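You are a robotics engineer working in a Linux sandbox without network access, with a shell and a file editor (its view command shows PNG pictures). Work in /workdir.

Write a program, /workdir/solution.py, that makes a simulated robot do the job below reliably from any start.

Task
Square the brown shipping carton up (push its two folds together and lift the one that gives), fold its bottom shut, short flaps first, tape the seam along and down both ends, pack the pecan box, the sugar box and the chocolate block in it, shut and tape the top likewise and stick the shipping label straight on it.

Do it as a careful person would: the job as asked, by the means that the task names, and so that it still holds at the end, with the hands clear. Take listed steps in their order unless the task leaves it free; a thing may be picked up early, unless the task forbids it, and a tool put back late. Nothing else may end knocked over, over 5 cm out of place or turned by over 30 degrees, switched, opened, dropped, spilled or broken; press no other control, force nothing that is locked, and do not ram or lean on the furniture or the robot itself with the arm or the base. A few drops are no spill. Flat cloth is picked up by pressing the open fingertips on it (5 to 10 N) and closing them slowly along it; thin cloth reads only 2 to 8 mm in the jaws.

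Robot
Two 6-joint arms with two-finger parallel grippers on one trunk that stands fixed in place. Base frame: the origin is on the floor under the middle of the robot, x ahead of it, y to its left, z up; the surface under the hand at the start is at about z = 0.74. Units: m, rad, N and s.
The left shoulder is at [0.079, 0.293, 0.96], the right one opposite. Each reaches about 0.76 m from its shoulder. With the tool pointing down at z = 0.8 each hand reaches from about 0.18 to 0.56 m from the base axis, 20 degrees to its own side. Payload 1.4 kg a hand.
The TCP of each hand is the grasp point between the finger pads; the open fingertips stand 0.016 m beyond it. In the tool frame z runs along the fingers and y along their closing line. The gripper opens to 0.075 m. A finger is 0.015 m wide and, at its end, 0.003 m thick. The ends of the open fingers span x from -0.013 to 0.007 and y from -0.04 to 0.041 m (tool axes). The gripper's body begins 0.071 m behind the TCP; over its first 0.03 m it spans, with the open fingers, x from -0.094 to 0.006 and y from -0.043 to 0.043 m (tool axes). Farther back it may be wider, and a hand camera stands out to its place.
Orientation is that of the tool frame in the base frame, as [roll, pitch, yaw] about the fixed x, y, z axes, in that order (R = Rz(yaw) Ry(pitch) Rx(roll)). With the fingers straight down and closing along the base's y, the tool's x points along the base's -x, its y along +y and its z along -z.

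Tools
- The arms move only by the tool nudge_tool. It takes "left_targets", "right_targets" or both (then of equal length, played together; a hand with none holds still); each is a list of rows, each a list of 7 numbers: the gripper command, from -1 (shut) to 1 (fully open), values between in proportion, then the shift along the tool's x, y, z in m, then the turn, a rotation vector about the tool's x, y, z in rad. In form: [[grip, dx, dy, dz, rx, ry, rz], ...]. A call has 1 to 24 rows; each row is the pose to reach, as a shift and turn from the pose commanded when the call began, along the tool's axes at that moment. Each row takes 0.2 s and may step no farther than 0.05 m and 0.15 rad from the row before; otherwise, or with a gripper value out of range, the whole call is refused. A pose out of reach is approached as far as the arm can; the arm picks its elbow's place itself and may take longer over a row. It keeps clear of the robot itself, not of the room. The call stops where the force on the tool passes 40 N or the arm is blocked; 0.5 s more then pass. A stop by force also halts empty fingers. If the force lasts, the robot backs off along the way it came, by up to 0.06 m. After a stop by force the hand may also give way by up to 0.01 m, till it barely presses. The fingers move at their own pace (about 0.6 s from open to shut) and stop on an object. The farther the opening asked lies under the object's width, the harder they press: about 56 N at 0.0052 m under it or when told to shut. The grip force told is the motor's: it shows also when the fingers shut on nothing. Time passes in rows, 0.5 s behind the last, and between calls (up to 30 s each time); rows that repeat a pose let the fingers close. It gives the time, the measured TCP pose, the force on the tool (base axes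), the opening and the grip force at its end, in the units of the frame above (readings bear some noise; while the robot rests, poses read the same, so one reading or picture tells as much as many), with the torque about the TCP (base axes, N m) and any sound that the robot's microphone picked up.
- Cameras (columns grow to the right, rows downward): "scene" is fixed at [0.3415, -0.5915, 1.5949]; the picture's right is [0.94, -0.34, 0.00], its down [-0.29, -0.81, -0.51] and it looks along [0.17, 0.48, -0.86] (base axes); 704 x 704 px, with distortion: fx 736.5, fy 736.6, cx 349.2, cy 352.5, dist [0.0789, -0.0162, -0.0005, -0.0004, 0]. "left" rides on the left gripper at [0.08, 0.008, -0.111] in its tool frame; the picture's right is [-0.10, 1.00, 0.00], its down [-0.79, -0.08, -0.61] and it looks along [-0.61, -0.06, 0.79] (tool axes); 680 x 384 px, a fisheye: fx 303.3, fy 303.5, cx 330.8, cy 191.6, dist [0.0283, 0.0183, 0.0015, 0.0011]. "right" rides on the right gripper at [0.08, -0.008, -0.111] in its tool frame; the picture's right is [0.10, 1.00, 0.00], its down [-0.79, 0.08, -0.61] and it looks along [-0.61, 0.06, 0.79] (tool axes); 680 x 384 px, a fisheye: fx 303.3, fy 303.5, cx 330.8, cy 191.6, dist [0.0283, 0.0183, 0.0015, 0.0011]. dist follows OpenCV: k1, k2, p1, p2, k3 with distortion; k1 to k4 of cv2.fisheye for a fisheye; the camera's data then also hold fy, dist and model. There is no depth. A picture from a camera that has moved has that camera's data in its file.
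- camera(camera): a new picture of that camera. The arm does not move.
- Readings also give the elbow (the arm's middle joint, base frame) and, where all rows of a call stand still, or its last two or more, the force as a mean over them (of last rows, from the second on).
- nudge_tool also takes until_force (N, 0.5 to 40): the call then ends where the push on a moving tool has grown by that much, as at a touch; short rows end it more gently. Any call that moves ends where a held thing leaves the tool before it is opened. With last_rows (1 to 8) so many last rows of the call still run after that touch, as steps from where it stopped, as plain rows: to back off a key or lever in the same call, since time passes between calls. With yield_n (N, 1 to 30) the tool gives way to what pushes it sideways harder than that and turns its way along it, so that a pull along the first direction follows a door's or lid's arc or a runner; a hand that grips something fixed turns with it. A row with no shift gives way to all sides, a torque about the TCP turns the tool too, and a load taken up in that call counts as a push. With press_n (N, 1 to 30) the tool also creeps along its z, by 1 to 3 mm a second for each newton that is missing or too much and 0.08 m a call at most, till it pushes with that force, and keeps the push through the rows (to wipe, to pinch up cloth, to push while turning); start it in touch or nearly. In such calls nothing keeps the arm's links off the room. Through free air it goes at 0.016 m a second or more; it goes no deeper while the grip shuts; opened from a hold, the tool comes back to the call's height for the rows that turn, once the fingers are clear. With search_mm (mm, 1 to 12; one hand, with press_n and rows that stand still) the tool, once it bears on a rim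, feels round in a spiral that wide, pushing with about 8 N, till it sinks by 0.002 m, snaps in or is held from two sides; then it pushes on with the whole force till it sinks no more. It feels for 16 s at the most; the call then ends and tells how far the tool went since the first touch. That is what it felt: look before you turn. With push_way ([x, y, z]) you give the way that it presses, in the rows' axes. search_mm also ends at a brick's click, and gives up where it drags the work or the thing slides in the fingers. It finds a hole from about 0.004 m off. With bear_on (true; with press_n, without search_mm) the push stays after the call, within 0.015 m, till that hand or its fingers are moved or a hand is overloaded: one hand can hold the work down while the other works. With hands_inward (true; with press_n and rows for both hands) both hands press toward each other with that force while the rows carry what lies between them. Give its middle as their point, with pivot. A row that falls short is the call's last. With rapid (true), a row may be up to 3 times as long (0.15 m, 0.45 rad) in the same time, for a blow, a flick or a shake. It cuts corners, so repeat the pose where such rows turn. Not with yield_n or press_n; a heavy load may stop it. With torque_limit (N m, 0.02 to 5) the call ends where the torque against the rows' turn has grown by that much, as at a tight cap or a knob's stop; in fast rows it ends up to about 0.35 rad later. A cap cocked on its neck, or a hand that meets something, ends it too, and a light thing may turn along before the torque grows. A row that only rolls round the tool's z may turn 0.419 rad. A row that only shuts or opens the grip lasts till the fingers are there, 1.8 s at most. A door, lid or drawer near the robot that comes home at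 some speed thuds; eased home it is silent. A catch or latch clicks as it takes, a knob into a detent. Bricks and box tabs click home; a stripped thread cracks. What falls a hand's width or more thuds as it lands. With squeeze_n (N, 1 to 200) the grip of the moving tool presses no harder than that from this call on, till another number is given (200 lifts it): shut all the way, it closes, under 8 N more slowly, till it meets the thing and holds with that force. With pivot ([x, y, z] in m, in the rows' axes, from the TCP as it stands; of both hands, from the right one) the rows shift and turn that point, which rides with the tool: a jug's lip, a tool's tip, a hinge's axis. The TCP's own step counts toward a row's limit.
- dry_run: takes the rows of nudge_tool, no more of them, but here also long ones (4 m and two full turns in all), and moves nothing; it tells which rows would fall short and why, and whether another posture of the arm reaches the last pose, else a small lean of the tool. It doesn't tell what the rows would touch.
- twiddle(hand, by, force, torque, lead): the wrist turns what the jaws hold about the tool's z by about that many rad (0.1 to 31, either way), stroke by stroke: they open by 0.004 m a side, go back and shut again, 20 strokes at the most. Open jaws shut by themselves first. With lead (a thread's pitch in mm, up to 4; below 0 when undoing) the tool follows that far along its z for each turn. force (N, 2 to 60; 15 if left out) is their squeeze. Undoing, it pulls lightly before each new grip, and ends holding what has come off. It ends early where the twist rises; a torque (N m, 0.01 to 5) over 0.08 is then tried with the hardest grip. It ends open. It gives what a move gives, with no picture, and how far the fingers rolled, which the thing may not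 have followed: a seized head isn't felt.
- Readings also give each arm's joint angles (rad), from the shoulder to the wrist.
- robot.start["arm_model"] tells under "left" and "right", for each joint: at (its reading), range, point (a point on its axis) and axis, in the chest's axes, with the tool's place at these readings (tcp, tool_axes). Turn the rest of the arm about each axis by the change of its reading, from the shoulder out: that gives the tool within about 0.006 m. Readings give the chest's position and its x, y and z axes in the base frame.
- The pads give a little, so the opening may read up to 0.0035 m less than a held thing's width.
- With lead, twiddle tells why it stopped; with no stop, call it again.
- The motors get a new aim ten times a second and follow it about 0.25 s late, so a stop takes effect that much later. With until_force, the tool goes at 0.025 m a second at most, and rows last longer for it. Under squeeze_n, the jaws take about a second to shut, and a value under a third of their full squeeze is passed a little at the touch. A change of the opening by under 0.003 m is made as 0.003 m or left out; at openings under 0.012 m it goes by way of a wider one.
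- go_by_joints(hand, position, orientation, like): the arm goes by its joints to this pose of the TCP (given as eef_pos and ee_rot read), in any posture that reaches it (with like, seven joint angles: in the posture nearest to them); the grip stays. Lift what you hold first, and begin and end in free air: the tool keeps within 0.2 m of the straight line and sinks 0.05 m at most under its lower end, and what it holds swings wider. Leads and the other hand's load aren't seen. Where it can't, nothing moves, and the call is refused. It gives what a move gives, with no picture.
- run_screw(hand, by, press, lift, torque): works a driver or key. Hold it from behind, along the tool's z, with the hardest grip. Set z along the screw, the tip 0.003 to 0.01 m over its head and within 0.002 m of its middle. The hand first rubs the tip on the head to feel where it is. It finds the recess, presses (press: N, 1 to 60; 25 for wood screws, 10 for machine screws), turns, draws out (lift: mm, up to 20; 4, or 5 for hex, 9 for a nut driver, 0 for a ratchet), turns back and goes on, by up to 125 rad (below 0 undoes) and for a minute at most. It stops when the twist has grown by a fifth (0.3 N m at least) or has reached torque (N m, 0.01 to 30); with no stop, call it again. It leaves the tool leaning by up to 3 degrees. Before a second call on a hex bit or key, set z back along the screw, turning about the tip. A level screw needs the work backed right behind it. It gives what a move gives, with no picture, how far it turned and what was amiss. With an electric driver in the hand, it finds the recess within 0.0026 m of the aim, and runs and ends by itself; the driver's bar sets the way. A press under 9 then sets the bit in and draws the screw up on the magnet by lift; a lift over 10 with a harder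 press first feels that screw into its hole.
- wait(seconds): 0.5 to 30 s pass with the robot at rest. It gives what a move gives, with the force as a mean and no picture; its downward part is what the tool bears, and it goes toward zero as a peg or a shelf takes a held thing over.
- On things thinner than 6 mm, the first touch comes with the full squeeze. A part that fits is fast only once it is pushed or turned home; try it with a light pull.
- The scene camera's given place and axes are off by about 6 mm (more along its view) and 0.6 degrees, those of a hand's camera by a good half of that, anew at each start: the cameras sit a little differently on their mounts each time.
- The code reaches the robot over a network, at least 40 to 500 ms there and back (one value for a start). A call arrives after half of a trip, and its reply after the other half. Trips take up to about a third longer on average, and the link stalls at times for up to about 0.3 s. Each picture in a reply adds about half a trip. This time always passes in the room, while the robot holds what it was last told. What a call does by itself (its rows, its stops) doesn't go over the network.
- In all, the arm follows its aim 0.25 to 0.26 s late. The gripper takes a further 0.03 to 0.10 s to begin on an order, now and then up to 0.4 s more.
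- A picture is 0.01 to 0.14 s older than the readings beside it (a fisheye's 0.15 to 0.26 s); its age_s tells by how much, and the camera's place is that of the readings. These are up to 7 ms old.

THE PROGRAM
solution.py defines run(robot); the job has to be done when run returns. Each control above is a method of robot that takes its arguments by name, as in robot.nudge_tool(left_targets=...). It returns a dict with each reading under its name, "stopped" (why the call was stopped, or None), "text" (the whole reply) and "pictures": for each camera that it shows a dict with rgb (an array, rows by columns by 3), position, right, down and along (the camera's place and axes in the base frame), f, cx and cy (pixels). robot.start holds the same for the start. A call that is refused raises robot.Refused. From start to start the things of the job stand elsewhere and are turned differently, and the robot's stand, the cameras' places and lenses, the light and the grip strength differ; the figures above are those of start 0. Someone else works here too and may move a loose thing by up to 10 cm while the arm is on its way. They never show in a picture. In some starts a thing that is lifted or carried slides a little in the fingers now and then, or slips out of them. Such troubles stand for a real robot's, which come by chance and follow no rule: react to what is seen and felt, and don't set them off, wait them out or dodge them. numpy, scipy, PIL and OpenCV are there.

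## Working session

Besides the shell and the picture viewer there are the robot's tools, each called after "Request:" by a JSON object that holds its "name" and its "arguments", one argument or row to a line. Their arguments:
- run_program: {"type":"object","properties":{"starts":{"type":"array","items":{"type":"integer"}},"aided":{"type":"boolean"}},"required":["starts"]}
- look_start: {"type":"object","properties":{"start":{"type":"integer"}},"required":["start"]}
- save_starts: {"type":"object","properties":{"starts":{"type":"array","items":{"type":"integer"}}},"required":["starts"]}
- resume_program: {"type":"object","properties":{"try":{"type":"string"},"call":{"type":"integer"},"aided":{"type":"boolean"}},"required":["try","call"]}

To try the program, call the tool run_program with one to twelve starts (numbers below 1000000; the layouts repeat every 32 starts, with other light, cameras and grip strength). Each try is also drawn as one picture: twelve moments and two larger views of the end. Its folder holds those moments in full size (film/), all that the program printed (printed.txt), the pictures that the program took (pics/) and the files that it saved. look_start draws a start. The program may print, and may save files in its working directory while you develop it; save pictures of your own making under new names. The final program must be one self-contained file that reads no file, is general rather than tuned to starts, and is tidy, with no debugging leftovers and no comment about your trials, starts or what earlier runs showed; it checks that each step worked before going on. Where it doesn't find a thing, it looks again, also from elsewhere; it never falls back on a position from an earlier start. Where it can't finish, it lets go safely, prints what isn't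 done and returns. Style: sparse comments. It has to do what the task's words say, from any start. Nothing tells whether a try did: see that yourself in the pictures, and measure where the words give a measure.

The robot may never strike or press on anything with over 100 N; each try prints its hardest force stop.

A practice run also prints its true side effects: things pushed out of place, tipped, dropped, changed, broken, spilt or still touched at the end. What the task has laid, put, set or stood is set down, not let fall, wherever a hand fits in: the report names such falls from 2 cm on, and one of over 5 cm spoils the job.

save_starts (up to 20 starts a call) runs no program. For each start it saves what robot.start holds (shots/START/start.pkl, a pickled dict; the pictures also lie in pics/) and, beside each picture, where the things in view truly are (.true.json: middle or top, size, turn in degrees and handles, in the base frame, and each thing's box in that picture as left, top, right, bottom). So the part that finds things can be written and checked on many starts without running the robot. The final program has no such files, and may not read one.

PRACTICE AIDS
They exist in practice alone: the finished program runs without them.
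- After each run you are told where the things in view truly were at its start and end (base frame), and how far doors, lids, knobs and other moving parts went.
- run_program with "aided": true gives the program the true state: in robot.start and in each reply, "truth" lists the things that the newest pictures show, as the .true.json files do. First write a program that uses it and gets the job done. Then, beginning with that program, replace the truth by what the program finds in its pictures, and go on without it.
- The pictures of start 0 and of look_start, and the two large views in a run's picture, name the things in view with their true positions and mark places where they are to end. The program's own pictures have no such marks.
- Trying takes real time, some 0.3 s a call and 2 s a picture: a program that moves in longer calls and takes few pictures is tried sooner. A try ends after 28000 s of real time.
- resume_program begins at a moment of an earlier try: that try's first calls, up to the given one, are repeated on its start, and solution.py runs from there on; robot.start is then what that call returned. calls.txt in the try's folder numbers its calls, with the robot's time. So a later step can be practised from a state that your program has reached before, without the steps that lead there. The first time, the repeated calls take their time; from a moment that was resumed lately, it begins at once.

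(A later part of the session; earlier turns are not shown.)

```bash
cd /workdir; for s in 3 8 9 10 11 12 13; do echo == $s; grep -E 'push |saw k.*\| c|stopped|slid|give' runs/086_start$s/printed.txt | grep -vE ' 0\.[0-7][0-9] [0-9.]+ \|' | cut -c1-130 | head -12; done; cat dev/b4.py
```

```text
== 3
#66 push 0 (7,) spare -1 l(382 188 738) F[  1  -4 -10] r(460 -183 740) F[ 0  5 -4]
#67 push 11 (15, 8) spare -5 l(383 186 738) F[  2 -11  -9] r(462 -178 762) F[-2 12  0]
#68 push 11 (23, 8) spare -9 l(383 184 739) F[  4 -18  -9] r(461 -175 765) F[-4 20 -2]
#69 push 18 (27, 22) spare -8 l(384 184 739) F[  4 -22 -10] r(457 -173 784) F[-5 24 -2]
#70 push 33 (25, 12) spare 3 l(384 184 739) F[  4 -20 -10] r(461 -167 815) F[-5 23 -4]
#71 push 11 (26, 18) spare -10 l(384 184 739) F[  4 -21 -10] r(460 -174 769) F[-5 23 -2]
#72 push 11 (27, 10) spare -12 l(384 183 739) F[  4 -22 -10] r(462 -174 763) F[-6 23  0]
#73 push 22 (30, 26) spare -7 l(384 183 740) F[  5 -25 -10] r(454 -172 788) F[-6 26 -1]
#74 push 33 (27, 16) spare 2 l(384 184 739) F[  4 -21 -10] r(463 -166 814) F[-6 24 -3]
#75 push 38 (18,) spare 11 l(384 185 739) F[  4 -16  -6] r(461 -168 828) F[-4 17 -3]
#76 push 46 (15,) spare 21 l(388 178 741) F[  3 -16   3] r(455 -173 843) F[-2 15 -3]
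#77 push 55 (13,) spare 34 l(393 162 741) F[  2 -15   3] r(460 -185 859) F[-3 14 -3]
== 8
#77 saw k (427 23 11) sk-87 [ 1  0 -1  0] 0.89 2.8 | c(429 20 747) y10 th2 
#79 push 0 (7,) spare -3 l(380 230 738) F[  1  -4 -11] r(453 -140 739) F[-1  4 -3]
#80 push 11 (15, 8) spare -6 l(381 228 739) F[  3 -12 -11] r(451 -136 760) F[-2 11  1]
#81 push 11 (23, 8) spare -11 l(381 226 740) F[  4 -19 -10] r(451 -134 762) F[-4 19 -1]
#82 push 18 (27, 22) spare -10 l(381 225 740) F[  5 -23 -10] r(445 -132 779) F[-5 23  0]
#83 push 33 (25, 12) spare 1 l(381 226 740) F[  4 -20 -10] r(449 -127 811) F[-5 22 -2]
#84 push 38 (18,) spare 10 l(382 227 740) F[  4 -16  -7] r(448 -127 825) F[-3 17 -3]
#85 push 46 (15,) spare 19 l(393 218 743) F[  2 -15   5] r(444 -135 840) F[-2 15 -3]
#86 push 55 (13,) spare 33 l(399 203 743) F[  1 -15   4] r(446 -149 854) F[-2 14 -2]
#87 push 65 (11.5,) spare 50 l(404 178 741) F[  4 -18  -2] r(451 -167 873) F[-2 14 -4]
stopped in row 2 (left hand): the force on the tool passed its limit at 40 N (the readings are from after the stop); the commanded
#100 saw k (436 -12 7) sk-73 [ 0  0  3 -1] 0.86 3.9 | c(438 -14 768) y6 th2 tilt6 
== 9
#64 saw k (450 -79 19) sk-88 [-1  0  1  0] 0.94 2.9 | c(440 -82 747) y18 th2 
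#66 push 0 (7,) spare 1 l(374 115 741) F[  2  -5 -12] r(489 -249 736) F[-1  5 -3]
#67 push 11 (15, 8) spare -3 l(374 112 743) F[  5 -12 -12] r(485 -245 758) F[-3 12  0]
#68 push 11 (23, 8) spare -8 l(375 110 744) F[  8 -20 -13] r(484 -243 761) F[-6 20 -2]
#69 push 18 (27, 22) spare -8 l(375 110 744) F[  9 -23 -13] r(482 -239 782) F[-7 25 -2]
#70 push 33 (25, 12) spare 3 l(375 110 744) F[  8 -21 -12] r(481 -235 814) F[-7 24 -4]
#71 push 38 (18,) spare 10 l(375 110 744) F[  8 -17 -11] r(483 -235 825) F[-5 18 -3]
stopped in row 4 (left hand): the arm was blocked (hand on something outside); the commanded pose is now the measured one
#84 saw k (445 -75 17) sk-88 [-1  0  1 -2] 0.95 3.8 | c(438 -75 747) y16 th2 
#115 saw k (470 -79 22) sk-88 [-1  0  1  0] 0.94 2.8 | c(460 -82 747) y21 th2 
#117 push 0 (7,) spare 1 l(385 106 742) F[ 1 -2 -9] r(527 -247 736) F[-2  6 -3]
#118 push 11 (15, 8) spare -3 l(385 104 743) F[  4  -9 -10] r(522 -244 758) F[-4 13  0]
== 10
#64 saw k (420 -31 9) sk-87 [-1  1  1  0] 0.97 2.5 | c(425 -44 747) y7 th2 
#66 push 0 (7,) spare -2 l(377 174 737) F[ 1 -3 -9] r(440 -199 737) F[ 0  5 -3]
#67 push 11 (15, 8) spare -5 l(378 172 738) F[  1 -10  -9] r(438 -196 762) F[-1 12 -2]
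#68 push 11 (23, 8) spare -10 l(380 170 739) F[  2 -17  -8] r(436 -193 763) F[-2 20 -2]
#69 push 18 (27, 22) spare -9 l(381 169 739) F[  2 -20  -8] r(428 -192 779) F[-3 24  0]
#70 push 33 (25, 12) spare 1 l(380 171 739) F[  3 -19  -9] r(431 -184 816) F[-3 24 -4]
#71 push 38 (18,) spare 9 l(381 172 740) F[  3 -15  -6] r(429 -184 825) F[-2 17 -3]
#72 push 46 (15,) spare 19 l(390 165 743) F[  1 -16   4] r(430 -190 840) F[-1 15 -3]
stopped in row 2 (left hand): the arm was blocked (hand on something outside); the commanded pose is now the measured one
#85 saw k (419 -38 5) sk-88 [ 0 -2  0  1] 0.96 3.6 | c(425 -49 747) y2 th2 
#102 saw k (419 -35 4) sk-87 [ 0  1  0 -1] 0.99 2.3 | c(425 -49 747) y2 th2 
#104 push 0 (7,) spare -5 l(396 165 736) F[ 0  0 -7] r(437 -207 743) F[-1  5 -4]
== 11
#64 saw k (448 3 3) sk-87 [ 0  0 -1 -1] 0.95 2.5 | c(458 -11 747) y1 th2 
#66 push 0 (7,) spare 0 l(432 213 739) F[  0  -3 -10] r(456 -166 740) F[ 0  6 -3]
#67 push 11 (15, 8) spare -3 l(432 210 740) F[  1 -10 -11] r(452 -163 759) F[ 0 12  0]
#68 push 11 (23, 8) spare -10 l(433 207 741) F[  0 -18 -10] r(452 -160 762) F[ 0 20 -1]
#69 push 18 (27, 22) spare -9 l(433 206 741) F[  0 -21 -10] r(444 -158 777) F[ 0 25 -1]
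#70 push 33 (25, 12) spare 2 l(433 208 740) F[  1 -19 -11] r(444 -153 809) F[ 0 24 -3]
#71 push 38 (18,) spare 10 l(433 209 742) F[  2 -15  -7] r(445 -152 823) F[ 0 18 -3]
#72 push 46 (15,) spare 19 l(444 203 746) F[  0 -16   2] r(444 -155 839) F[ 1 16 -3]
#73 push 55 (13,) spare 33 l(450 187 746) F[ -2 -14   4] r(445 -168 854) F[ 0 15 -2]
#74 push 65 (11.5,) spare 49 l(455 160 744) F[  0 -16   1] r(445 -189 871) F[ 1 14 -3]
#75 push 75 (10,) spare 66 l(463 140 744) F[  3 -20  -6] r(450 -202 886) F[ 0 13 -4]
stopped in row 2 (left hand): the force on the tool passed its limit at 40 N (the readings are from after the stop); the commanded
== 12
#64 saw k (409 16 1) sk-88 [-2 -2  2  1] 0.92 2.9 | c(413 12 747) y0 th2 
#66 push 0 (7,) spare 2 l(401 223 741) F[  0  -4 -11] r(404 -160 740) F[ 0  6 -3]
#67 push 11 (15, 8) spare -1 l(401 220 741) F[  0 -11 -10] r(401 -156 761) F[ 1 13  0]
#68 push 11 (23, 8) spare -6 l(401 217 742) F[  0 -18  -9] r(402 -154 762) F[ 0 21 -1]
#69 push 18 (27, 22) spare -5 l(401 216 742) F[  0 -22  -9] r(394 -151 780) F[ 0 25 -1]
#70 push 33 (25, 12) spare 5 l(401 217 742) F[  0 -20  -9] r(395 -147 812) F[ 0 24 -3]
#71 push 38 (18,) spare 13 l(402 218 742) F[  1 -16  -7] r(393 -146 823) F[ 1 18 -3]
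#72 push 46 (15,) spare 22 l(407 214 745) F[  0 -16   2] r(395 -147 841) F[ 1 15 -3]
#73 push 55 (13,) spare 35 l(413 197 745) F[ -2 -15   4] r(393 -160 855) F[ 1 15 -2]
#74 push 65 (11.5,) spare 52 l(418 171 744) F[  0 -17   0] r(391 -179 872) F[ 1 14 -3]
stopped in row 2 (left hand): the force on the tool passed its limit at 40 N (the readings are from after the stop); the commanded
#87 saw k (409 -30 -3) sk-88 [-2 -2  0 -1] 1.00 3.7 | c(414 -30 747) y-3 th2 
== 13
#64 saw k (390 -67 1) sk-88 [-2  0  2  0] 0.94 3.0 | c(389 -69 747) y0 th2 
#66 push 0 (7,) spare 0 l(381 143 739) F[  0  -4 -10] r(381 -238 739) F[ 0  5 -3]
#67 push 11 (15, 8) spare -2 l(381 141 740) F[  0 -12  -9] r(382 -235 762) F[ 0 12  1]
#68 push 11 (23, 8) spare -6 l(380 138 740) F[  0 -19  -9] r(385 -232 764) F[ 0 20  0]
#69 push 18 (27, 22) spare -5 l(380 137 741) F[  0 -23  -9] r(377 -230 782) F[ 0 24 -1]
#70 push 33 (25, 12) spare 5 l(380 138 741) F[  0 -20  -9] r(393 -223 819) F[-1 24 -3]
#71 push 38 (18,) spare 12 l(381 139 741) F[  1 -16  -7] r(389 -223 830) F[-1 18 -3]
#72 push 46 (15,) spare 22 l(383 135 743) F[  1 -17   0] r(382 -223 845) F[ 0 15 -3]
#73 push 55 (13,) spare 35 l(383 120 742) F[  1 -16   1] r(380 -234 860) F[-1 14 -2]
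stopped in row 2 (left hand): the force on the tool passed its limit at 40 N (the readings are from after the stop); the commanded
#86 saw k (386 -89 -1) sk-88 [-2 -2  1  1] 0.98 3.7 | c(390 -89 747) y-1 th2 
#116 saw k (383 -63 0) sk-88 [-2  0  2  0] 0.95 3.1 | c(381 -65 747) y0 th2 
def ft(h, place, point, tilt, force, pitch=12):
    G = Rz(place[2]); return touch(h, vec(*place[:2], TABLE) + G @ point, G @ Rx(-SIDE[h] * tilt) @ Ry(-pitch) @ DOWN, G @ force)
def sq(place, angle, force, off, up, tl, tr, down):
    (A, C) = folds(min(angle, 10))[0], folds(angle)[1]; C = C + A - folds(angle)[0]; d, rise = unit(A - C), np.interp(angle, [0, 11], [0, -0.008])
    return {'left': ft('left', place, A + vec(0, 0.008 + 0.5 * off, up - 0.0035), tl, vec(0, -max(0, force - 3), -down)),
            'right': ft('right', place, C + vec(0, -off, up + rise), tr, force * d)}
def BODY(job):
    if job.stage == 0: job.survey()
    job.stage = 1; job.checkpoint(''); place = job.drag_flat(); job.checkpoint('flat')
    hands = lambda h, a, f, tr=10, down=10, off=0, up=0: sq(place, a, f, off, up, 25, tr, down)[h]
    G = Rz(place[2]); loc = lambda h: G.T @ (job.tip(h) - vec(*place[:2], TABLE)) * 1e3
    def note(tag):
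        job.shoot('scene'); k = true_carton(job.seen)
        o = ['%d/%d' % (norm(job.aim(h)[0] - job.pose(h)[0]) * 1e3, deg(norm(logr(job.aim(h)[1] @ job.pose(h)[1].T)))) for h in SIDE]
        OUT.append('%s th%.1f l%d,%d r%d,%d %s' % (tag, k[2] if k else -1, *loc('left')[1:], *loc('right')[1:], ' '.join(o)))
    try:
        for h in SIDE: job.travel(h, hands(h, 0, 0, 10, 0, 0.014, 0.05), 0)
        job.both(hands, (0, 0, 10, 0, 0.014), (0, 0, 10, 10, 0.014))
        job.both(hands, (0, 5), step=0.008); note('c')
        job.both(hands, (11, 12)); job.both(hands, (11, 18)); note(18)
        job.wait(6); note('w')
        job.both(hands, (14, 21, 24)); note(21)
        job.wait(6); note('w')
        job.both(hands, (18, 24, 28)); note(24)
        job.wait(4); note('w')
        job.both(hands, (22, 26, 28)); note(26)
        job.both(hands, (30, 20, 20)); note('30')
        job.both(hands, (30, 10, 20), (11, 3), (0, 0, 10, 0, 0.014), (0, 0, 10, 0, 0.014, 0.05)); note('end')
    except Trouble as t: OUT.append(str(t)[:80]); job.let_go()
```

```bash
cd /workdir; grep -n "def push_folds" -A75 /tmp/src_082/f_fold.py | head -120; grep -n "def squeeze" -B12 -A16 /tmp/src_082/f_fold.py; for s in 0 1 3 4 5 6 7 9 10; do echo == $s;  grep -E 'push |squeeze|fold' runs/082_start$s/printed.txt | cut -c1-130 | head -6; done
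```

```text
25-def pressing(h, start, place, down, ahead=np.zeros(3), up=0.0):
26-    """A fingertip on this hand's half of the flat carton, at a spot that was well clear of the trunk at the start."""
27-    out = np.clip(0.32 - start[0] + SIDE[h] * 0.11 * sin(start[2]), 0.01, 0.08)
28-    return fingertip(h, place, vec(out, SIDE[h] * 0.11, 0.011 + up), 10, Rz(-place[2]) @ ahead - down * Z)
29-
30-
31-def folds(angle):
32-    """Where the left fold is to be, and with it the right one, once the walls have opened by this angle."""
33-    left = vec(0, 0.19 - WIDTH * (1 - cos(min(angle, 90))) * ramp(angle, 10, 30), CARD)
34-    return left, left + vec(0, -LENGTH - WIDTH * cos(angle), WIDTH * sin(angle))
35-
36-
37:def squeeze(place, angle, force=0.0, off=0.0, up=0.0):
38-    """Both hands' poses on the two folds."""
39-    (A, C), late = folds(angle), ramp(angle, 20, 35)
40-    d, rise = unit(A - C), np.interp(angle, [0, 11], [0, -0.008])
41-    return {'left': fingertip('left', place, A + vec(0, 0.008 - 0.004 * late + off, up - 0.0055 + 0.008 * late),
42-                              np.interp(angle, [20, 55, 105], [7, 15, 57]),
43-                              vec(0, -force * d[1], -min(force, 2) * (1 - late) - 0.7 * force * d[2] * late)),
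44-            'right': fingertip('right', place, C + vec(0, np.interp(angle, [20, 90], [0, -0.004]) - off, up + rise),
45-                               np.interp(angle, [20, 90], [7, -15]), force * d)}
46-
47-
48-def overbend(place, angle, force):
49-    slant = np.interp(angle, [105, 135], [22, 5])
50-    return fingertip('right', place, folds(angle)[1] - vec(0, 0.006, 0.006), -20, force * vec(0, sin(slant), -cos(slant)))
51-
52-
53-def pinch(k, name, angle, along, lean, roll):
== 0
Not done: square the carton up; stand it bottom up; fold the bottom's short flaps; shut and tape the bottom; turn the carton over;
== 1
Not done: square the carton up; stand it bottom up; fold the bottom's short flaps; shut and tape the bottom; turn the carton over;
== 3
Not done: square the carton up; stand it bottom up; fold the bottom's short flaps; shut and tape the bottom; turn the carton over;
== 4
== 5
== 6
== 7
== 9
Not done: square the carton up; stand it bottom up; fold the bottom's short flaps; shut and tape the bottom; turn the carton over;
== 10
Not done: square the carton up; stand it bottom up; fold the bottom's short flaps; shut and tape the bottom; turn the carton over;
```

```bash
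cd /workdir; for r in runs/083* runs/084* runs/085*; do echo == $r; tail -n 1 $r/printed.txt | cut -c1-900; done; sed -n 1,60p src/c_things.py
```

```text
== runs/083_start10
calls 123 time 139 real 166
== runs/084_start10
calls 141 time 174 real 346
== runs/084_start3
calls 141 time 192 real 369
== runs/084_start5
calls 139 time 174 real 335
== runs/085_start0
calls 75 time 128 real 206
== runs/085_start10
calls 75 time 124 real 195
== runs/085_start2
calls 60 time 104 real 166
== runs/085_start5
calls 75 time 123 real 194
# ---------------------------------------------------------------- the things

LENGTH, WIDTH, HEIGHT, FLAP, CARD = 0.22, 0.16, 0.111, 0.08, 0.0035
GOODS = {'pecan box': vec(0.115, 0.055, 0.045), 'sugar box': vec(0.1, 0.052, 0.044), 'chocolate block': vec(0.085, 0.05, 0.026)}
LABEL = vec(0.114, 0.076, 0.001)
FEEDER_TOP = TABLE + 0.075
GUN_HEIGHT = TABLE + 0.029
ROLL, ROLLER, GUN_MIDDLE, GUN_WEIGHT = vec(0.0305, 0.009, 0), vec(0.1415, -0.051, 0), vec(0.029, 0.003, 0), 4.4


class Kind(NamedTuple):
    """What a thing looks like: boxes by colour to search for and to fit the outline of, and boxes to keep off."""
    patches: dict
    edges: dict
    solid: list


def disc(centre, radius, height, n=6):
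    return [box(centre, [1.98 * radius, 1.98 * radius * np.tan(np.pi / 2 / n), height], Rz(180 * i / n)) for i in range(n)]


def flat_carton():
    """y runs from the right fold to the left one."""
    plates = [box([0, y, TABLE + z], [HEIGHT + 2 * FLAP - 2 * CARD * (wide == WIDTH), wide, CARD], Rx(rise))
              for y, z, wide, rise in ((0.08, 0.002, LENGTH, 0), (0.11, 0.008, WIDTH, -2), (-0.11, 0.005, WIDTH, -2), (-0.08, 0.011, LENGTH, 0))]
    return Kind({'card': plates}, {'warm': plates}, [box([0, 0, TABLE + 0.006], [HEIGHT + 2 * FLAP, LENGTH + WIDTH, 0.012])])


def packet(size, patches, edge):
    whole = [box([0, 0, TABLE + size[2] / 2], size)]
    return Kind(dict.fromkeys(patches, whole), {edge: whole}, whole)


def gun(z=0.0):
    """Lying on its side, x runs from the handle to the roller."""
    handle, hub = [box([-0.091, -0.017, z], [0.125, 0.022, 0.03])], disc(ROLL + (z + 0.0245) * Z, 0.037, 0.002)
    return Kind({'red': handle + hub[::2]}, {'red': handle + hub, 'warm': handle + disc(ROLL + z * Z, 0.054, 0.048)},
                [*handle, box(ROLL + z * Z, [0.108, 0.108, 0.058]), box([0.11, -0.035, z], [0.087, 0.056, 0.056])])


def feeder():
    """The label lies about the origin, and its free end stands out toward -x."""
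    body, white = box([0.026, 0, TABLE + 0.037], [0.118, 0.12, 0.074]), box([-0.009, 0, FEEDER_TOP], LABEL - 0.018 * X)
    return Kind({'white': [white], 'slate': [box([0.03, y, TABLE + 0.04], [0.1, 0.012, 0.06]) for y in (-0.052, 0.052)]},
                {'white': [white]}, [body, box([0, 0, FEEDER_TOP], LABEL)])


def leaflet():
    """It leans back from the middle of its foot."""
    def spots(places, size):
        return placed([box([0, y, z], size) for y, z in places], TABLE * Z, Ry(30))
    drawings = [*itertools.product((0.15, 0.05, -0.05), (0.227, 0.137)), (-0.15, 0.23), (0.1, 0.05), (-0.1, 0.06)]
    blanks = [(-0.15, 0.14), (0, 0.05), (0.18, 0.05), (-0.18, 0.05)]
    sheet = spots([(0, 0.15)], [0.002, 0.42, 0.3])
    return Kind({'warm': spots(drawings, [0.002, 0.05, 0.05]), 'white': spots(blanks, [0.002, 0.05, 0.07])}, {'white': sheet}, sheet)


KINDS = {'flat carton': flat_carton(), 'tape gun': gun(GUN_HEIGHT), 'label': feeder(), 'leaflet': leaflet(),
         'pecan box': packet(GOODS['pecan box'], ['orange'], 'warm'),
         'sugar box': packet(GOODS['sugar box'], ['blue', 'blue or white'], 'blue or white'),
```

```bash
cd /workdir; cat src/a_kin.py; cat dev/hooks.py
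```

```text
"""Squares a flat carton, tapes its bottom, packs it, tapes its top and labels it."""
import itertools
from contextlib import contextmanager, suppress
from functools import partial
from typing import NamedTuple

import cv2
import numpy as np
from scipy.spatial.distance import cdist
from scipy.spatial.transform import Rotation

X, Y, Z = np.eye(3)
SIDE = {'left': 1, 'right': -1}
OTHER = {'left': 'right', 'right': 'left'}
TABLE = 0.74
rad, deg, norm = np.radians, np.degrees, np.linalg.norm


class Trouble(Exception):
    """A step that did not work out."""


# ---------------------------------------------------------------- geometry

def vec(*a):
    return np.array(a, float)


def unit(v):
    return np.asarray(v, float) / norm(v)


def sin(degrees):
    return np.sin(rad(degrees))


def cos(degrees):
    return np.cos(rad(degrees))


def wrap(degrees, period=360):
    return (degrees + period / 2) % period - period / 2


def rotv(v):
    return cv2.Rodrigues(np.asarray(v, float))[0]


def logr(R):
    return Rotation.from_matrix(R).as_rotvec()


def Rx(degrees):
    return rotv(X * rad(degrees))


def Ry(degrees):
    return rotv(Y * rad(degrees))


def Rz(degrees):
    return rotv(Z * rad(degrees))


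def cross(a, b):
    return vec(a[1] * b[2] - a[2] * b[1], a[2] * b[0] - a[0] * b[2], a[0] * b[1] - a[1] * b[0])


def frame(z, x):
    z = unit(z)
    x = unit(x - z * (x @ z))
    return np.column_stack([x, cross(z, x), z])


def heading(v):
    return deg(np.arctan2(v[1], v[0]))


def box(centre, size, R=np.eye(3)):
    return np.asarray(centre, float), R, np.asarray(size, float) / 2


def placed(boxes, p, R):
    return [(p + R @ c, R @ A, half) for c, A, half in boxes]


def distance(boxes, P):
    """How far each point lies outside the nearest box."""
    c, R, half = (np.array(column) for column in zip(*boxes))
    d = np.abs((P - c[:, None]) @ R) - half[:, None]
    return (norm(np.maximum(d, 0), axis=-1) + np.minimum(d.max(-1), 0)).min(0)


def lattice(boxes, step):
    """Points that fill the boxes."""
    out = []
    for c, R, half in boxes:
        ticks = [np.linspace(-h, h, int(2 * h / step) + 2) if h > 0.003 else [0] for h in half]
        out.append(c + np.array(list(itertools.product(*ticks))) @ R.T)
    return np.vstack(out)


def balls(a, b, n, r, r2=None):
    return np.column_stack([np.linspace(a, b, n), np.linspace(r, r2 or r, n)])


def apart(A, B):
    """The gap between two sets of balls."""
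    return (cdist(A[:, :3], B[:, :3]) - A[:, 3:] - B[:, 3]).min()


# ---------------------------------------------------------------- the arms

DOWN = frame(-Z, -X)
TIP = vec(0, 0, 0.016)
LOW = vec(-2.583, -1.536, 0.035, -1.536, 0.035, -2.059)
HIGH = vec(3.019, 2.059, 3.054, 1.536, 3.107, 2.059)
STIFFNESS = vec(80, 80, 80, 10, 10, 10)
TRUNK = [box([0, 0, 0.8], [0.1, 0.1, 1.6]), box([0.055, 0, 0.872], [0.21, 0.9, 0.044]),
         *(box([0.06, y, 0.95], [0.11, 0.11, 0.12]) for y in (-0.3, 0.3))]


def ik(h, p, R):
    """Joint angles for a tool pose, and the least distance to a joint limit (below 0: out of reach)."""
    s, z = SIDE[h], R[:, 2]
    w = p - 0.1663 * z - 0.044 * R[:, 0] - vec(0.06, 0.3 * s, 0.96)
    az = np.arctan2(w[1], w[0])
    e, n = vec(np.cos(az), np.sin(az), 0), vec(-np.sin(az), np.cos(az), 0)
    pitch = np.arctan2(z @ e, z[2]) % (2 * np.pi)
    a, b = w @ e - 0.02 - 0.074 * np.sin(pitch), w[2] - 0.074 * np.cos(pitch)
    l1, l2 = 0.264, np.hypot(0.06, 0.245)
    c = (a * a + b * b - l1 * l1 - l2 * l2) / (2 * l1 * l2)
    bend = np.arccos(np.clip(c, -1, 1))
    q2 = np.arctan2(a, b) - np.arctan2(l2 * np.sin(bend), l1 + l2 * np.cos(bend))
    q3 = bend + np.arctan2(0.06, 0.245)
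    x0 = np.cos(pitch) * e - np.sin(pitch) * Z
    q6 = -s * np.arctan2(R[:, 0] @ cross(z, x0), R[:, 0] @ x0)
    q = vec(-s * az, q2, q3, pitch - q2 - q3, np.arccos(np.clip(-s * (z @ n), -1, 1)), q6)
    return q, min((q - LOW).min(), (HIGH - q).min(), 10 * (l1 + l2 - np.hypot(a, b)) - 0.015)


def links(h, q):
    """Shoulder, elbow, fourth joint and wrist."""
    e = vec(np.cos(q[0]), -SIDE[h] * np.sin(q[0]), 0)
    upper, fore, across, last = (np.sin(t) * e + np.cos(t) * Z
                                 for t in (q[1], q[1] + q[2], q[1] + q[2] + np.pi / 2, q[1] + q[2] + q[3]))
    shoulder = vec(0.06, 0.3 * SIDE[h], 0.96) + 0.02 * e
    elbow = shoulder + 0.264 * upper
    fourth = elbow + 0.245 * fore - 0.06 * across
    return shoulder, elbow, fourth, fourth + 0.074 * last


def fk(h, q):
    s = SIDE[h]
    R = rotv(Z * -s * q[0]) @ rotv(Y * q[1:4].sum()) @ rotv(X * s * (np.pi / 2 - q[4])) @ rotv(Z * -s * q[5])
    return links(h, q)[3] + 0.1663 * R[:, 2] + 0.044 * R[:, 0], R


def axes(h, q):
    """A point on each joint's axis, and its direction."""
    s = SIDE[h]
    shoulder, elbow, fourth, wrist = links(h, q)
    A = rotv(Z * -s * q[0])
    B = A @ rotv(Y * q[1:4].sum())
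    z = B @ rotv(X * s * (np.pi / 2 - q[4])) @ Z
    return (np.array([vec(0.06, 0.3 * s, 0.96), shoulder, elbow, fourth, wrist, wrist]),
            np.array([-s * Z, A @ Y, A @ Y, A @ Y, -s * B @ X, -s * z]))


def torques(h, q, point, force):
    P, A = axes(h, q)
    return (A * np.cross(point - P, force)).sum(1)


def own_weight(h, q):
    """Roughly the torques that the arm's weight puts on its joints."""
    P, A = axes(h, q)
    p, R = fk(h, q)
    middles = np.array([(P[1] + P[2]) / 2, (P[2] + P[3]) / 2, (P[3] + P[4]) / 2, p + R @ vec(-0.04, 0, -0.11)])
    borne = vec(14, 10, 4.5, 8) * (np.arange(6)[:, None] < [2, 3, 4, 6])
    levers = borne @ middles - borne.sum(1)[:, None] * P
    return A[:, 1] * levers[:, 0] - A[:, 0] * levers[:, 1]


def loaded(h, p, R, *loads):
    """The pose to command so that the soft arm rests at (p, R) while it exerts these (point, force) loads."""
    q = ik(h, p, R)[0]
    return fk(h, q + sum(torques(h, q, point, force) for point, force in loads) / STIFFNESS)


def touch(h, point, R, force=np.zeros(3), at=TIP):
    """The command that brings the tool's point `at` to `point`, pushing with `force`."""
    return loaded(h, point - R @ at, R, (point, force))


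def back(pose, by):
    return pose[0] - by * pose[1][:, 2], pose[1]


def hand_balls(width):
    """The gripper with its camera as balls (x, y, z, radius) in the tool frame."""
    parts = [balls([-0.044, 0, -0.11], [-0.044, 0, -0.15], 3, 0.03), balls([0, 0, -0.118], [0.08, 0, -0.115], 6, 0.01, 0.019)]
    for s, (x0, x1) in itertools.product((-1, 1), ((0.002, -0.005), (-0.004, -0.044), (-0.008, -0.083))):
        parts.append(balls([x0, s * (width / 2 + 0.002), 0.012], [x1, s * (width / 2 + 0.012), -0.052], 7, 0.005, 0.013))
    parts += [balls([-0.081, y, -0.086], [-0.007, y, -0.086], 5, 0.017) for y in (-0.029, 0, 0.029)]
    return np.vstack(parts)


def arm_balls(h, q, hand):
    p, R = fk(h, q)
    shoulder, elbow, fourth, wrist = links(h, q)
    motor = unit(cross(rotv(Z * -SIDE[h] * q[0]) @ Y, wrist - fourth))
    return np.vstack([np.column_stack([p + hand[:, :3] @ R.T, hand[:, 3]]),
                      balls(shoulder, elbow, 5, 0.05), balls(elbow, fourth, 8, 0.05, 0.04), balls(fourth, wrist, 2, 0.04),
                      balls(wrist - 0.03 * motor, wrist - 0.065 * motor, 2, 0.037)])




import base64, pickle, time, traceback
np.set_printoptions(precision=3, suppress=True, linewidth=200)
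OUT = []


class Done(Exception): pass


class Spy:
    def __init__(s, robot): s.robot, s.start, s.n, s.truth, s.Refused = robot, robot.start, 0, {}, robot.Refused
    def __getattr__(s, name):
        def call(**kw):
            r = getattr(s.robot, name)(**kw); s.n += 1
            if name == 'camera': s.truth = {t['name'].replace('brown shipping carton', 'c'): t for t in r.get('truth') or []}
            return r
        return call


def true_carton(T):
    walls = [n for n in T if n.endswith('wall')]
    if not walls: return None
    h = -unit(T[walls[0]]['axis']); a = None
    for n, t in T.items():
        if 'flap' not in n: continue
        s = n.split(); ax = np.array(t['axis']) * (1 if s[2] == 'top' else -1)
        if s[1] in ('front', 'back'): a = ax * (1 if s[1] == 'back' else -1); break
        a = np.cross(ax * (1 if s[1] == 'left' else -1), h) * -1
    if a is None: return None
    a = unit(a - h * (a @ h)); w = np.cross(h, a)
    th = T[walls[0]]['now'] if 'back' not in walls[0] else 180 - T[walls[0]]['now']
    off = {'left': 0.11175 * a, 'right': -0.11175 * a, 'back': 0.08175 * (-cos(th) * a + sin(th) * w)}
    c = np.mean([np.array(T[n]['centre']) - off[n.split()[1]] for n in walls], 0)
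    return c, np.column_stack([a, w, h]), th, {''.join(x[0] for x in n.split()[1:3]): round(t['now']) for n, t in sorted(T.items()) if 'flap' in n}


def mm(v): return '(' + ' '.join('%d' % round(x * 1e3) for x in v) + ')'
def xyy(p): return '(%d %d %d)' % (round(p[0] * 1e3), round(p[1] * 1e3), round(p[2]))


class Dev(Job):
    pending = None
    def say(s, *a, quiet=False):
        line = ' '.join(str(np.round(x, 3)) if isinstance(x, (np.ndarray, float)) else str(x) for x in a)
        print('#%d' % s.robot.n, line)
        if not quiet and LOUD(s.stage): OUT.append(line)
    def shoot(s, name):
        v = super().shoot(name); s.seen.update(s.robot.truth)
        s.shots.append(dict(n=s.robot.n, name=name, read=v.read, hands=v.hands, told=v.told, f=v.f, c=v.c, k=v.k, fisheye=v.fisheye, grey=v.grey, truth=s.robot.truth, stage=s.stage))
        return v
    def move(s, *a, **kw):
        s.seen = {}; t = s.reply['time']
        try: return super().move(*a, **kw)
        except Slipped:
            OUT.append('SLIP #%d %.1fs %s' % (s.robot.n, s.reply['time'] - t, ' '.join(h[0] + mm(s.pose(h)[0]) for h in a[0]))); print(OUT[-1], s.reply['text'][:300]); raise
    def truth_line(s):
        k = true_carton(s.seen)
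        if k is None: return 'unseen'
        c, K, th, fl = k
        tilt = deg(np.arccos(np.abs(K[2]).max()))
        return 'c%s y%d th%d%s %s' % (mm(c), wrap(heading(K[:, 0]) - 90 if abs(K[2, 0]) < 0.7 else heading(K[:, 1]), 180), th, ' tilt%d' % tilt if tilt > 2 else '', ' '.join('%s%d' % x for x in fl.items() if abs(x[1]) > 2))
    def peek(s, tag, cam=None):
        hands = ' '.join('%s%s F%s' % (h[0], mm(s.tip(h)), s.push(h, s.tip(h)).round().astype(int)) for h in SIDE)
        if not PEEK(s.stage): return s.say(tag, hands, quiet=True)
        for c in [cam] if cam else ('scene', 'left', 'right'):
            if cam or true_carton(s.seen) is None: s.shoot(c)
        things = ' '.join('%s%s y%d t%d' % (n[:3], mm(t['centre']), t['yaw'], t['tilt']) for n, t in s.seen.items() if n in GOODS and cam)
        s.say(tag, s.truth_line(), things); s.say('   ', hands, quiet=True)
    def peek_gun(s, k, cam=None):
        if not PEEK(s.stage): return
        if cam: s.shoot(cam)
        for c in ('scene', 'left', 'right'):
            s.shoot(c); t = s.seen.get('red tape gun'); K = true_carton(s.seen)
            if t and K: break
        else: return
        u = K[1][:, 0] * np.sign(K[1][:, 0] @ k.u); k = k._replace(c=K[0], R=frame(Z, cross(u, Z)))
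        g = vec(*t['centre']); d = vec(*t['handles'][0]) - g
        beta = deg(np.arctan2(d[2], d @ k.u) + np.arctan2(0.017, 0.0935)); side = deg(np.arcsin(d @ k.v / 0.095))
        r = g + gun_axes(k, beta) @ ROLLER - k.at(0, 0, 0) - k.v * sin(side) * 0.14
        s.say('roller true', mm(k.R.T @ r), 'b%d s%d' % (beta, side), 'est', mm(s.last_at), s.truth_line())
    def log_stroke(s, st, want, at, g, G):
        s.last_at = at
        s.say('stroke', np.array(want), 'e', mm(at - vec(0, *want[:2])), 'F', (st.k.R.T @ s.push('right', g + G @ ROLLER, (g + G @ GUN_MIDDLE, GUN_WEIGHT * Z))).round(1), s.reply.get('heard') or '', quiet=True)
    def log_match(s, name, guess, place, share, length):
        T, e = {**s.first, **s.seen}, ''
        t = T.get({'tape gun': 'red tape gun', 'label': 'shipping label', 'flat carton': 'c back wall'}.get(name, name))
        if t:
            p = vec(*t['centre'][:2], t.get('yaw', 0) + 90 * (name == 'label'))
            if name == 'flat carton': yaw = heading(-vec(*t['axis'])); p = vec(*(vec(*t['centre']) + Rz(yaw) @ Y * 0.08)[:2], yaw)
            e = xyy(vec(*(place - p)[:2], wrap(place[2] - p[2], 180)))
        s.say('saw', name[:7], xyy(place), 'e' + e, '%.2f %.1f' % (share, length), quiet=share > 0.7 and name != 'flat carton')
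    def log_carton(s, guess, k, share, length):
        s.say('saw k', xyy(k.place), 'sk%d' % k.skew, np.round(k.upper).astype(int), '%.2f %.1f' % (share, length), '|', s.truth_line())
    def log_label(s, off, share, length, values):
        t, K, k, T = s.seen.get('shipping label'), true_carton(s.seen), s.carton, ''
        if t and K:
            u = K[1][:, 0] * np.sign(K[1][:, 0] @ k.u); kt = k._replace(c=K[0], R=frame(Z, cross(u, Z)))
            T = 'true %s y%.1f t%d %s' % (mm(kt.R.T @ (vec(*t['centre']) - kt.at(LABEL_V, 0, 0))), wrap(t['yaw'] - heading(kt.v), 180), t['tilt'], t['foot_top_z'])
        s.say('label', mm(off[:2]), '%.1f %.2f %.1f' % (off[2], share, length), T)
    def checkpoint(s, tag):
        d = {k: v for k, v in s.__dict__.items() if k not in ('robot', 'reply', 'shots', 'seen', 'rig', 'carton', 'views')}
        d.update(error=s.rig.error, grey=s.rig.grey, k=s.carton and tuple(s.carton), calls=s.robot.n)
        pickle.dump(d, open('ck_%s%s.pkl' % (s.stage, tag), 'wb'))
        print('CK %s%s call %d time %.0f real %.0f' % (s.stage, tag, s.robot.n, s.reply['time'], time.time() - s.t0))
    def skip(s, i):
        if i < s.stage: return True
        s.stage = i; s.checkpoint(''); OUT.append('[%d]' % i)
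        if i > LAST: raise Done
    def failed(s, name, trouble):
        OUT.append('FAIL %s: %s' % (name, str(trouble)[:150])); print('#%d' % s.robot.n, ' '.join('%s:%d' % (f.name, f.lineno) for f in traceback.extract_tb(trouble.__traceback__)))
        if STRICT: s.shoot('scene'); raise Done


def develop(robot):
    job = Dev(Spy(robot)); job.shots, job.seen, job.stage = [], {}, 0
    job.first = {t['name'].replace('brown shipping carton', 'c'): t for t in robot.start.get('truth') or []}
    if STATE:
        d = pickle.loads(base64.b64decode(STATE)); job.rig.error, job.rig.grey, k = d.pop('error'), d.pop('grey'), d.pop('k')
        job.carton, job.robot.n = k and Carton(*k), d.pop('calls'); job.__dict__.update(d)
        for h in SIDE:
            if norm(job.sent[h][0] - job.read(h)[0]) > 0.012 and not len(job.load[h]):
                OUT.append('RESYNC ' + h); job.reply = job.robot.go_by_joints(hand=h, position=list(job.reply[h + '_eef_pos']), orientation=list(job.reply[h + '_ee_rot']))
                job.sent[h], job.opening[h] = job.read(h), job.width(h)
    job.t0 = time.time()
    try:
        BODY(job) if BODY else job.work()
    except Done: pass
    except Exception: OUT.append(traceback.format_exc()[-600:])
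    pickle.dump((job.shots, job.rig.error), open('shots.pkl', 'wb'))
    print(" " * 2500 + '\n' + '\n'.join(OUT)[-TAIL:] + '\ncalls %d time %.0f real %.0f' % (job.robot.n, job.reply['time'], time.time() - job.t0))
```

```bash
cd /workdir; for r in runs/083* runs/084* runs/085*; do echo == $r; awk '/^ {2000,}/{f=1} f' $r/printed.txt | grep -v '^ *$' | grep -v '^saw\|^flat\|^\[' | cut -c1-110 | tr '\n' '|' | cut -c1-1500; echo; done; cat src/d_body.py
```

```text
== runs/083_start10
7 7 2.0/0,19 2.0/0,21 2.1/1,20 2.2/1,20|25 7 2.0/0,22 2.0/0,22 4.5/1,22 7.7/1,22|25 -6 2.0/0,21 2.0/0,21 2.0/0,21 2.0/1,21|35 -6 2.0/1,19 2.0/1,20 2.0/2,21 2.0/2,21|18 -12 2.0/0,18 2.0/0,19 2.0/0,19 2.0/0,19|calls 123 time 139 real 166|

== runs/084_start10
25 7 (437 -31 10) 2.0/-1,22 2.0/-1,22 8.8/0,22|25 18 (432 -27 7) 2.9/0,23 8.7/1,24 9.0/0,25|25 30 (431 -18 6) 2.0/18,41 2.0/27,49 2.0/34,55|15 18 (433 -32 4) 8.1/-2,22 8.4/-1,23 8.6/-1,24|33 18 (434 -23 5) 2.1/-2,24 8.5/-1,24 8.5/0,25|7 30 (434 -15 4) 2.3/0,23 8.7/0,24 9.0/0,26|calls 141 time 174 real 346|

== runs/084_start3
25 7 (429 -18 11) 2.0/0,23 8.3/1,24 8.4/1,24|25 18 (428 -12 11) 2.0/-1,23 2.0/0,23 8.5/0,24|25 30 (427 -5 10) 2.0/0,23 2.0/0,24 2.0/1,24|15 18 (426 0 10) 2.0/-1,22 2.0/-1,23 2.0/0,23|33 18 (426 6 9) 2.0/0,22 7.9/1,23 8.1/0,23|7 30 (422 12 7) 2.0/0,25 2.1/0,24 2.1/0,25|calls 141 time 192 real 369|

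== runs/084_start5
25 7 (406 21 2) 2.0/15,38 2.0/23,47 2.0/28,54|25 18 (401 69 -5) 2.0/20,39 2.0/26,64 2.0/33,74|25 30 (385 77 -10) 2.0/13,62 2.0/20,73 2.0/26,83|15 18 (386 89 -10) 2.0/11,22 2.0/13,79 2.0/18,90|33 18 (365 109 -21) stopped in row 3 (left hand): the force |7 30 (361 114 -23) row 2 (row 2: the arm would meet the rob|calls 139 time 174 real 335|

== runs/085_start0
c th2.0 l206,-2 r-174,4 29/4 9/1|18 th2.0 l202,0 r-169,24 50/10 68/15|w th2.0 l203,0 r-169,24 51/10 68/15|21 th2.0 l202,0 r-168,34 63/13 76/18|w th2.0 l202,0 r-168,34 63/13 76/18|24 th16.2 l201,0 r-163,44 76/16 83/20|w th16.2 l201,0 r-163,44 76/16 83/20|26 th21.6 l200,0 r-158,59 85/18 87/20|30 th29.2 l202,0 r-151,77 59/12 68/15|end th8.1 l205,46 r-200,50 3/0 4/0|calls 75 time 128 real 206|

== runs/085_start10
c th2.0 l207,-2 r-165,9 31/4 2/0|18 th2.0 l146,4 r-96,46 9/1 4/0|w th2.0 l144,3 r-96,46 8/1 4/0|21 th2.0 l132,5 r-91,66 3/0 2/0|w th2.0 l132,5 r-92,65 3/0 1/0|24 th2.0 l121,9 r-86,78 1/0 2/0|w th2.0 l121,9 r-86,77 1/0 2/0|26 th2.0 l113,14 r-77,88 1/0 3/0|30 th2.0 l132,4 r-82,93 5/1 4/0|end th2.0 l199,47 r-203,48 7/0 4/0|calls 75 time 124 real 195|

== runs/085_start2
stopped in row 6 (left hand): the force on the tool passed its limit at 40 N (th|calls 60 time 104 real 166|

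== runs/085_start5
c th2.0 l203,-1 r-179,6 24/3 16/2|18 th8.2 l199,0 r-173,25 51/11 77/16|w th8.2 l199,0 r-173,25 51/11 77/16|21 th11.2 l198,0 r-172,33 61/14 75/17|w th11.2 l198,0 r-172,33 61/13 75/17|24 th15.2 l197,0 r-169,44 71/16 81/18|w th15.2 l197,0 r-169,44 72/16 81/18|26 th22.7 l197,0 r-161,64 79/18 80/18|30 th31.5 l199,0 r-152,85 58/13 63/14|end th8.3 l205,46 r-202,47 3/0 6/0|calls 75 time 123 real 194|

# ---------------------------------------------------------------- moving

EMPTY = np.zeros((0, 4))
FRICTION = vec(0.3, 0.5, 0.5, 0.06, 0.04, 0.04)
JOINT_REACH = vec(0.45, 0.45, 0.35, 0.25, 0.2, 0.1)


class Slipped(Trouble):
    """What a hand held has left it."""


def margin(h, poses):
    return min(ik(h, *pose)[1] for pose in poses)


def choose(options, cost, worth, enough):
    """The option of the most worth less cost; worth counts up to enough."""
    best, most = None, -np.inf
    for option in sorted(options, key=cost):
        if enough - cost(option) <= most:
            break
        if (value := min(enough, worth(option)) - cost(option)) > most:
            best, most = option, value
    choose.most = most  # DEV
    return best


def find_way(q0, q1, room, want):
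    """Joint angles by which to pass from q0 to q1 so that room(q) stays over want, or over what the ends have."""
    ends = [(q, room(q) - 0.003) for q in (q0, q1)]

    def span(a, b):
        return norm((a - b) * JOINT_REACH)

    def free(a, b):
        n = int(span(a, b) / 0.015) + 1
        between = (a + (b - a) * i / n for i in sorted(range(1, n + 1), key=lambda i: -(i & -i)))
        return all(room(q) > min(want, *(gap + 0.15 * span(q, end) for end, gap in ends)) for q in between)

    if free(q0, q1):
        return [q1]
    rng, trees = np.random.default_rng(0), [[[q0]], [[q1]]]
    for turn in range(1500):
        this, that = trees[turn % 2], trees[1 - turn % 2]
        aim = np.clip(q0 + (q1 - q0) * rng.random() + rng.normal(size=6) * 0.45, LOW + 0.15, HIGH - 0.15)
        branch = min(this, key=lambda way: span(way[-1], aim))
        q = branch[-1] + (aim - branch[-1]) * min(1, rng.choice([0.04, 0.15]) / span(branch[-1], aim))
        if q[2] < 0.45 or not free(branch[-1], q):
            continue
        this.append(branch + [q])
        rest = min(that, key=lambda way: span(way[-1], q))
        if free(q, rest[-1]):
            way, short, i = (this[-1] + rest[::-1])[::1 - 2 * (turn % 2)], [], 0
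            while i < len(way) - 1:
                i = next(j for j in range(len(way) - 1, i, -1) if j == i + 1 or free(way[i], way[j]))
                short.append(way[i])
            return short
    return None


class Body:
    """Moves the arms in true poses, round what is known to be in the way."""

    def __init__(self, robot):
        self.robot, self.rig, self.reply, self.heard = robot, Rig(), robot.start, ''
        self.sent = {h: self.read(h) for h in SIDE}
        self.opening = {h: self.width(h) for h in SIDE}
        self.load = dict.fromkeys(SIDE, EMPTY)
        self.world = {'table': [box([0.77, 0, TABLE - 0.05], [1.2, 2, 0.1])]}

    def read(self, h):
        return vec(*self.reply[h + '_eef_pos']), Rotation.from_euler('xyz', self.reply[h + '_ee_rot']).as_matrix()

    def pose(self, h):
        return fk(h, self.rig.joints(h, self.read(h)))

    def aim(self, h):
        return fk(h, self.rig.joints(h, self.sent[h]))

    def tip(self, h, at=TIP):
        p, R = self.pose(h)
        return p + R @ at

    def width(self, h):
        return self.reply[h + '_width']

    def push(self, h, point, *known):
        """The force that the arm exerts at this point, from how far its joints trail their aim."""
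        q = ik(h, *self.read(h))[0]
        spare = (ik(h, *self.sent[h])[0] - q) * STIFFNESS - sum(torques(h, q, *load) for load in known)
        return np.linalg.lstsq(np.column_stack([torques(h, q, point, e) / FRICTION for e in np.eye(3)]), spare / FRICTION, rcond=None)[0]

    def wait(self, seconds):
        self.reply = self.robot.wait(seconds=seconds)

    def rows(self, ways, step, turn):
        """The poses of both hands in steps, as the robot has to read them."""
        rows, at = {h: [] for h in ways}, {h: self.aim(h) for h in ways}
        for i in range(max(map(len, ways.values()))):
            to = {h: way[min(i, len(way) - 1)] for h, way in ways.items()}
            spin = {h: logr(to[h][1] @ at[h][1].T) for h in ways}
            n = int(max(max(norm(to[h][0] - at[h][0]) / step, norm(spin[h]) / turn) for h in ways) - 1e-6) + 1
            for h, (p, R) in at.items():
                poses = [(p + (to[h][0] - p) * t, rotv(spin[h] * t) @ R) for t in np.arange(1, n + 1) / n]
                if margin(h, poses) < -0.12:
                    raise Trouble(f'the {h} hand cannot reach {to[h][0].round(2)}')
                rows[h] += [self.rig.reading(h, pose) for pose in poses]
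            at = to
        return rows

    def move(self, ways, step=0.015, turn=0.1, opening=None, **options):
        """Takes each hand through its list of poses; the jaws go to their new opening along the way."""
        rows, before = self.rows(ways, step, turn), dict(self.opening)
        total = max(map(len, rows.values()))
        for part in np.array_split(np.arange(total), -(-total // 24)):
            targets = {}
            for h in ways:
                (p, R), widths = self.sent[h], np.linspace(before[h], (opening or before).get(h, before[h]), total + 1)[1:]
                targets[h + '_targets'] = [vec(np.clip(widths[i] / 0.0375 - 1, -1, 1), *R.T @ (rows[h][i][0] - p),
                                               *logr(R.T @ rows[h][i][1])).tolist() for i in part]
                self.opening[h] = widths[part[-1]]
            self.reply = self.robot.nudge_tool(**targets, **options)
            self.heard += str(self.reply.get('heard') or '')
            self.sent.update({h: rows[h][part[-1]] for h in ways})
            why = self.reply['stopped'] or next((text for key, text in self.reply.items() if 'out of reach' in key), None)
            if why:
                idle = {h: [self.aim(h)] for h in SIDE if h not in ways and self.reply['stopped']}
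                self.sent = {h: self.read(h) if h in ways or h in idle else self.sent[h] for h in SIDE}
                if any(norm(self.aim(h)[0] - way[0][0]) > 0.01 for h, way in idle.items()):
                    self.move({**{h: [self.aim(h)] for h in ways}, **idle})
                if 'left the tool' in str(why):
                    self.load = dict.fromkeys(SIDE, EMPTY)
                    raise Slipped(why)
                raise Trouble(why)

    def go(self, h, *poses, opening=None, **options):
        self.move({h: poses}, opening=None if opening is None else {h: opening}, **options)

    def jaws(self, h, opening, **options):
        self.go(h, self.aim(h), opening=opening, **options)

    def settle(self, h, pose):
        """Goes to a pose through free air, and makes up for most of what the joints' friction leaves."""
        self.go(h, pose)
        p, R = self.pose(h)
        self.go(h, (pose[0] + 0.7 * np.clip(pose[0] - p, -0.008, 0.008), pose[1]))

    def shape(self, h, width=None):
        return np.vstack([hand_balls(self.width(h) if width is None else width), self.load[h]])

    def boxes(self, *but):
        return [b for name, boxes in self.world.items() if name not in but for b in boxes]

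    def room(self, h, but=(), width=None, alone=False):
        """A function of the joint angles: how far this arm stays from everything else."""
        hand, boxes, o = self.shape(h, width), self.boxes(*but), OTHER[h]
        other = arm_balls(o, ik(o, *self.pose(o))[0], self.shape(o))

        def gap(q):
            B = arm_balls(h, q, hand)
            return min((distance(boxes, B[:, :3]) - B[:, 3]).min(), 1 if alone else apart(B, other),
                       (distance(TRUNK, B[:len(hand), :3]) - B[:len(hand), 3]).min())
        return gap

    def ease(self, h, poses, but=(), width=None):
        """One figure, in m, for how well poses keep off things and off the joints' limits."""
        solved = [ik(h, *pose) for pose in poses]
        least = 0.1 * (min(m for _, m in solved) - 0.03)
        if least < 0:
            return least - 0.05
        room = self.room(h, but, width, alone=True)
        return min(least, *(room(q) for q, _ in solved))

    def travel(self, h, pose, opening=None):
        """Takes a hand to a pose by a free way."""
        if opening is not None and abs(opening - self.opening[h]) > 0.003:
            self.jaws(h, opening)
        q0, (q1, spare), room = ik(h, *self.aim(h))[0], ik(h, *pose), self.room(h)
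        if norm((q1 - q0) * JOINT_REACH) < 0.002:
            return
        way = spare > 0 and (find_way(q0, q1, room, 0.03) or find_way(q0, q1, room, 0.01))
        if not way:
            raise Trouble(f'the {h} hand has no free way to {pose[0].round(2)}')
        poses = [self.aim(h)]
        for a, b in zip([q0] + way, way):
            fine = [fk(h, q) for q in np.linspace(a, b, int(np.abs(b - a).max() / 0.01) + 2)]
            for this, (p, R) in zip(fine, fine[1:]):
                if norm(p - poses[-1][0]) > 0.04 or norm(logr(R @ poses[-1][1].T)) > 0.135:
                    poses.append(this)
            poses.append(fine[-1])
        self.go(h, *poses[1:], step=0.045, turn=0.14)
        if norm(self.pose(h)[0] - pose[0]) > (0.04 if len(self.load[h]) else 0.016):
            self.sent[h] = self.read(h)
            self.go(h, pose)
            if norm(self.pose(h)[0] - pose[0]) > 0.04:
                raise Trouble(f'the {h} hand does not get to {pose[0].round(2)}')

    def withdraw(self, h, by=0.05, opening=None):
        """Lets off the push and backs the hand away along its fingers."""
        if opening is not None:
            self.go(h, self.pose(h))
            self.jaws(h, opening)
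        pose = self.pose(h)
        self.go(h, next((back(pose, d) for d in (by, by / 2) if margin(h, [back(pose, d)]) > 0), pose), step=0.02)

    def let_go(self):
        """Lets off all push at once, opens the jaws if they hold something, and backs both hands away."""
        with suppress(Trouble):
            self.move({h: [self.pose(h)] for h in SIDE})
        for h in SIDE:
            with suppress(Trouble):
                self.load[h] = EMPTY
                self.withdraw(h, 0.06, max(self.opening[h], self.width(h) + 0.015) if self.width(h) > 0.001 else 0)
```

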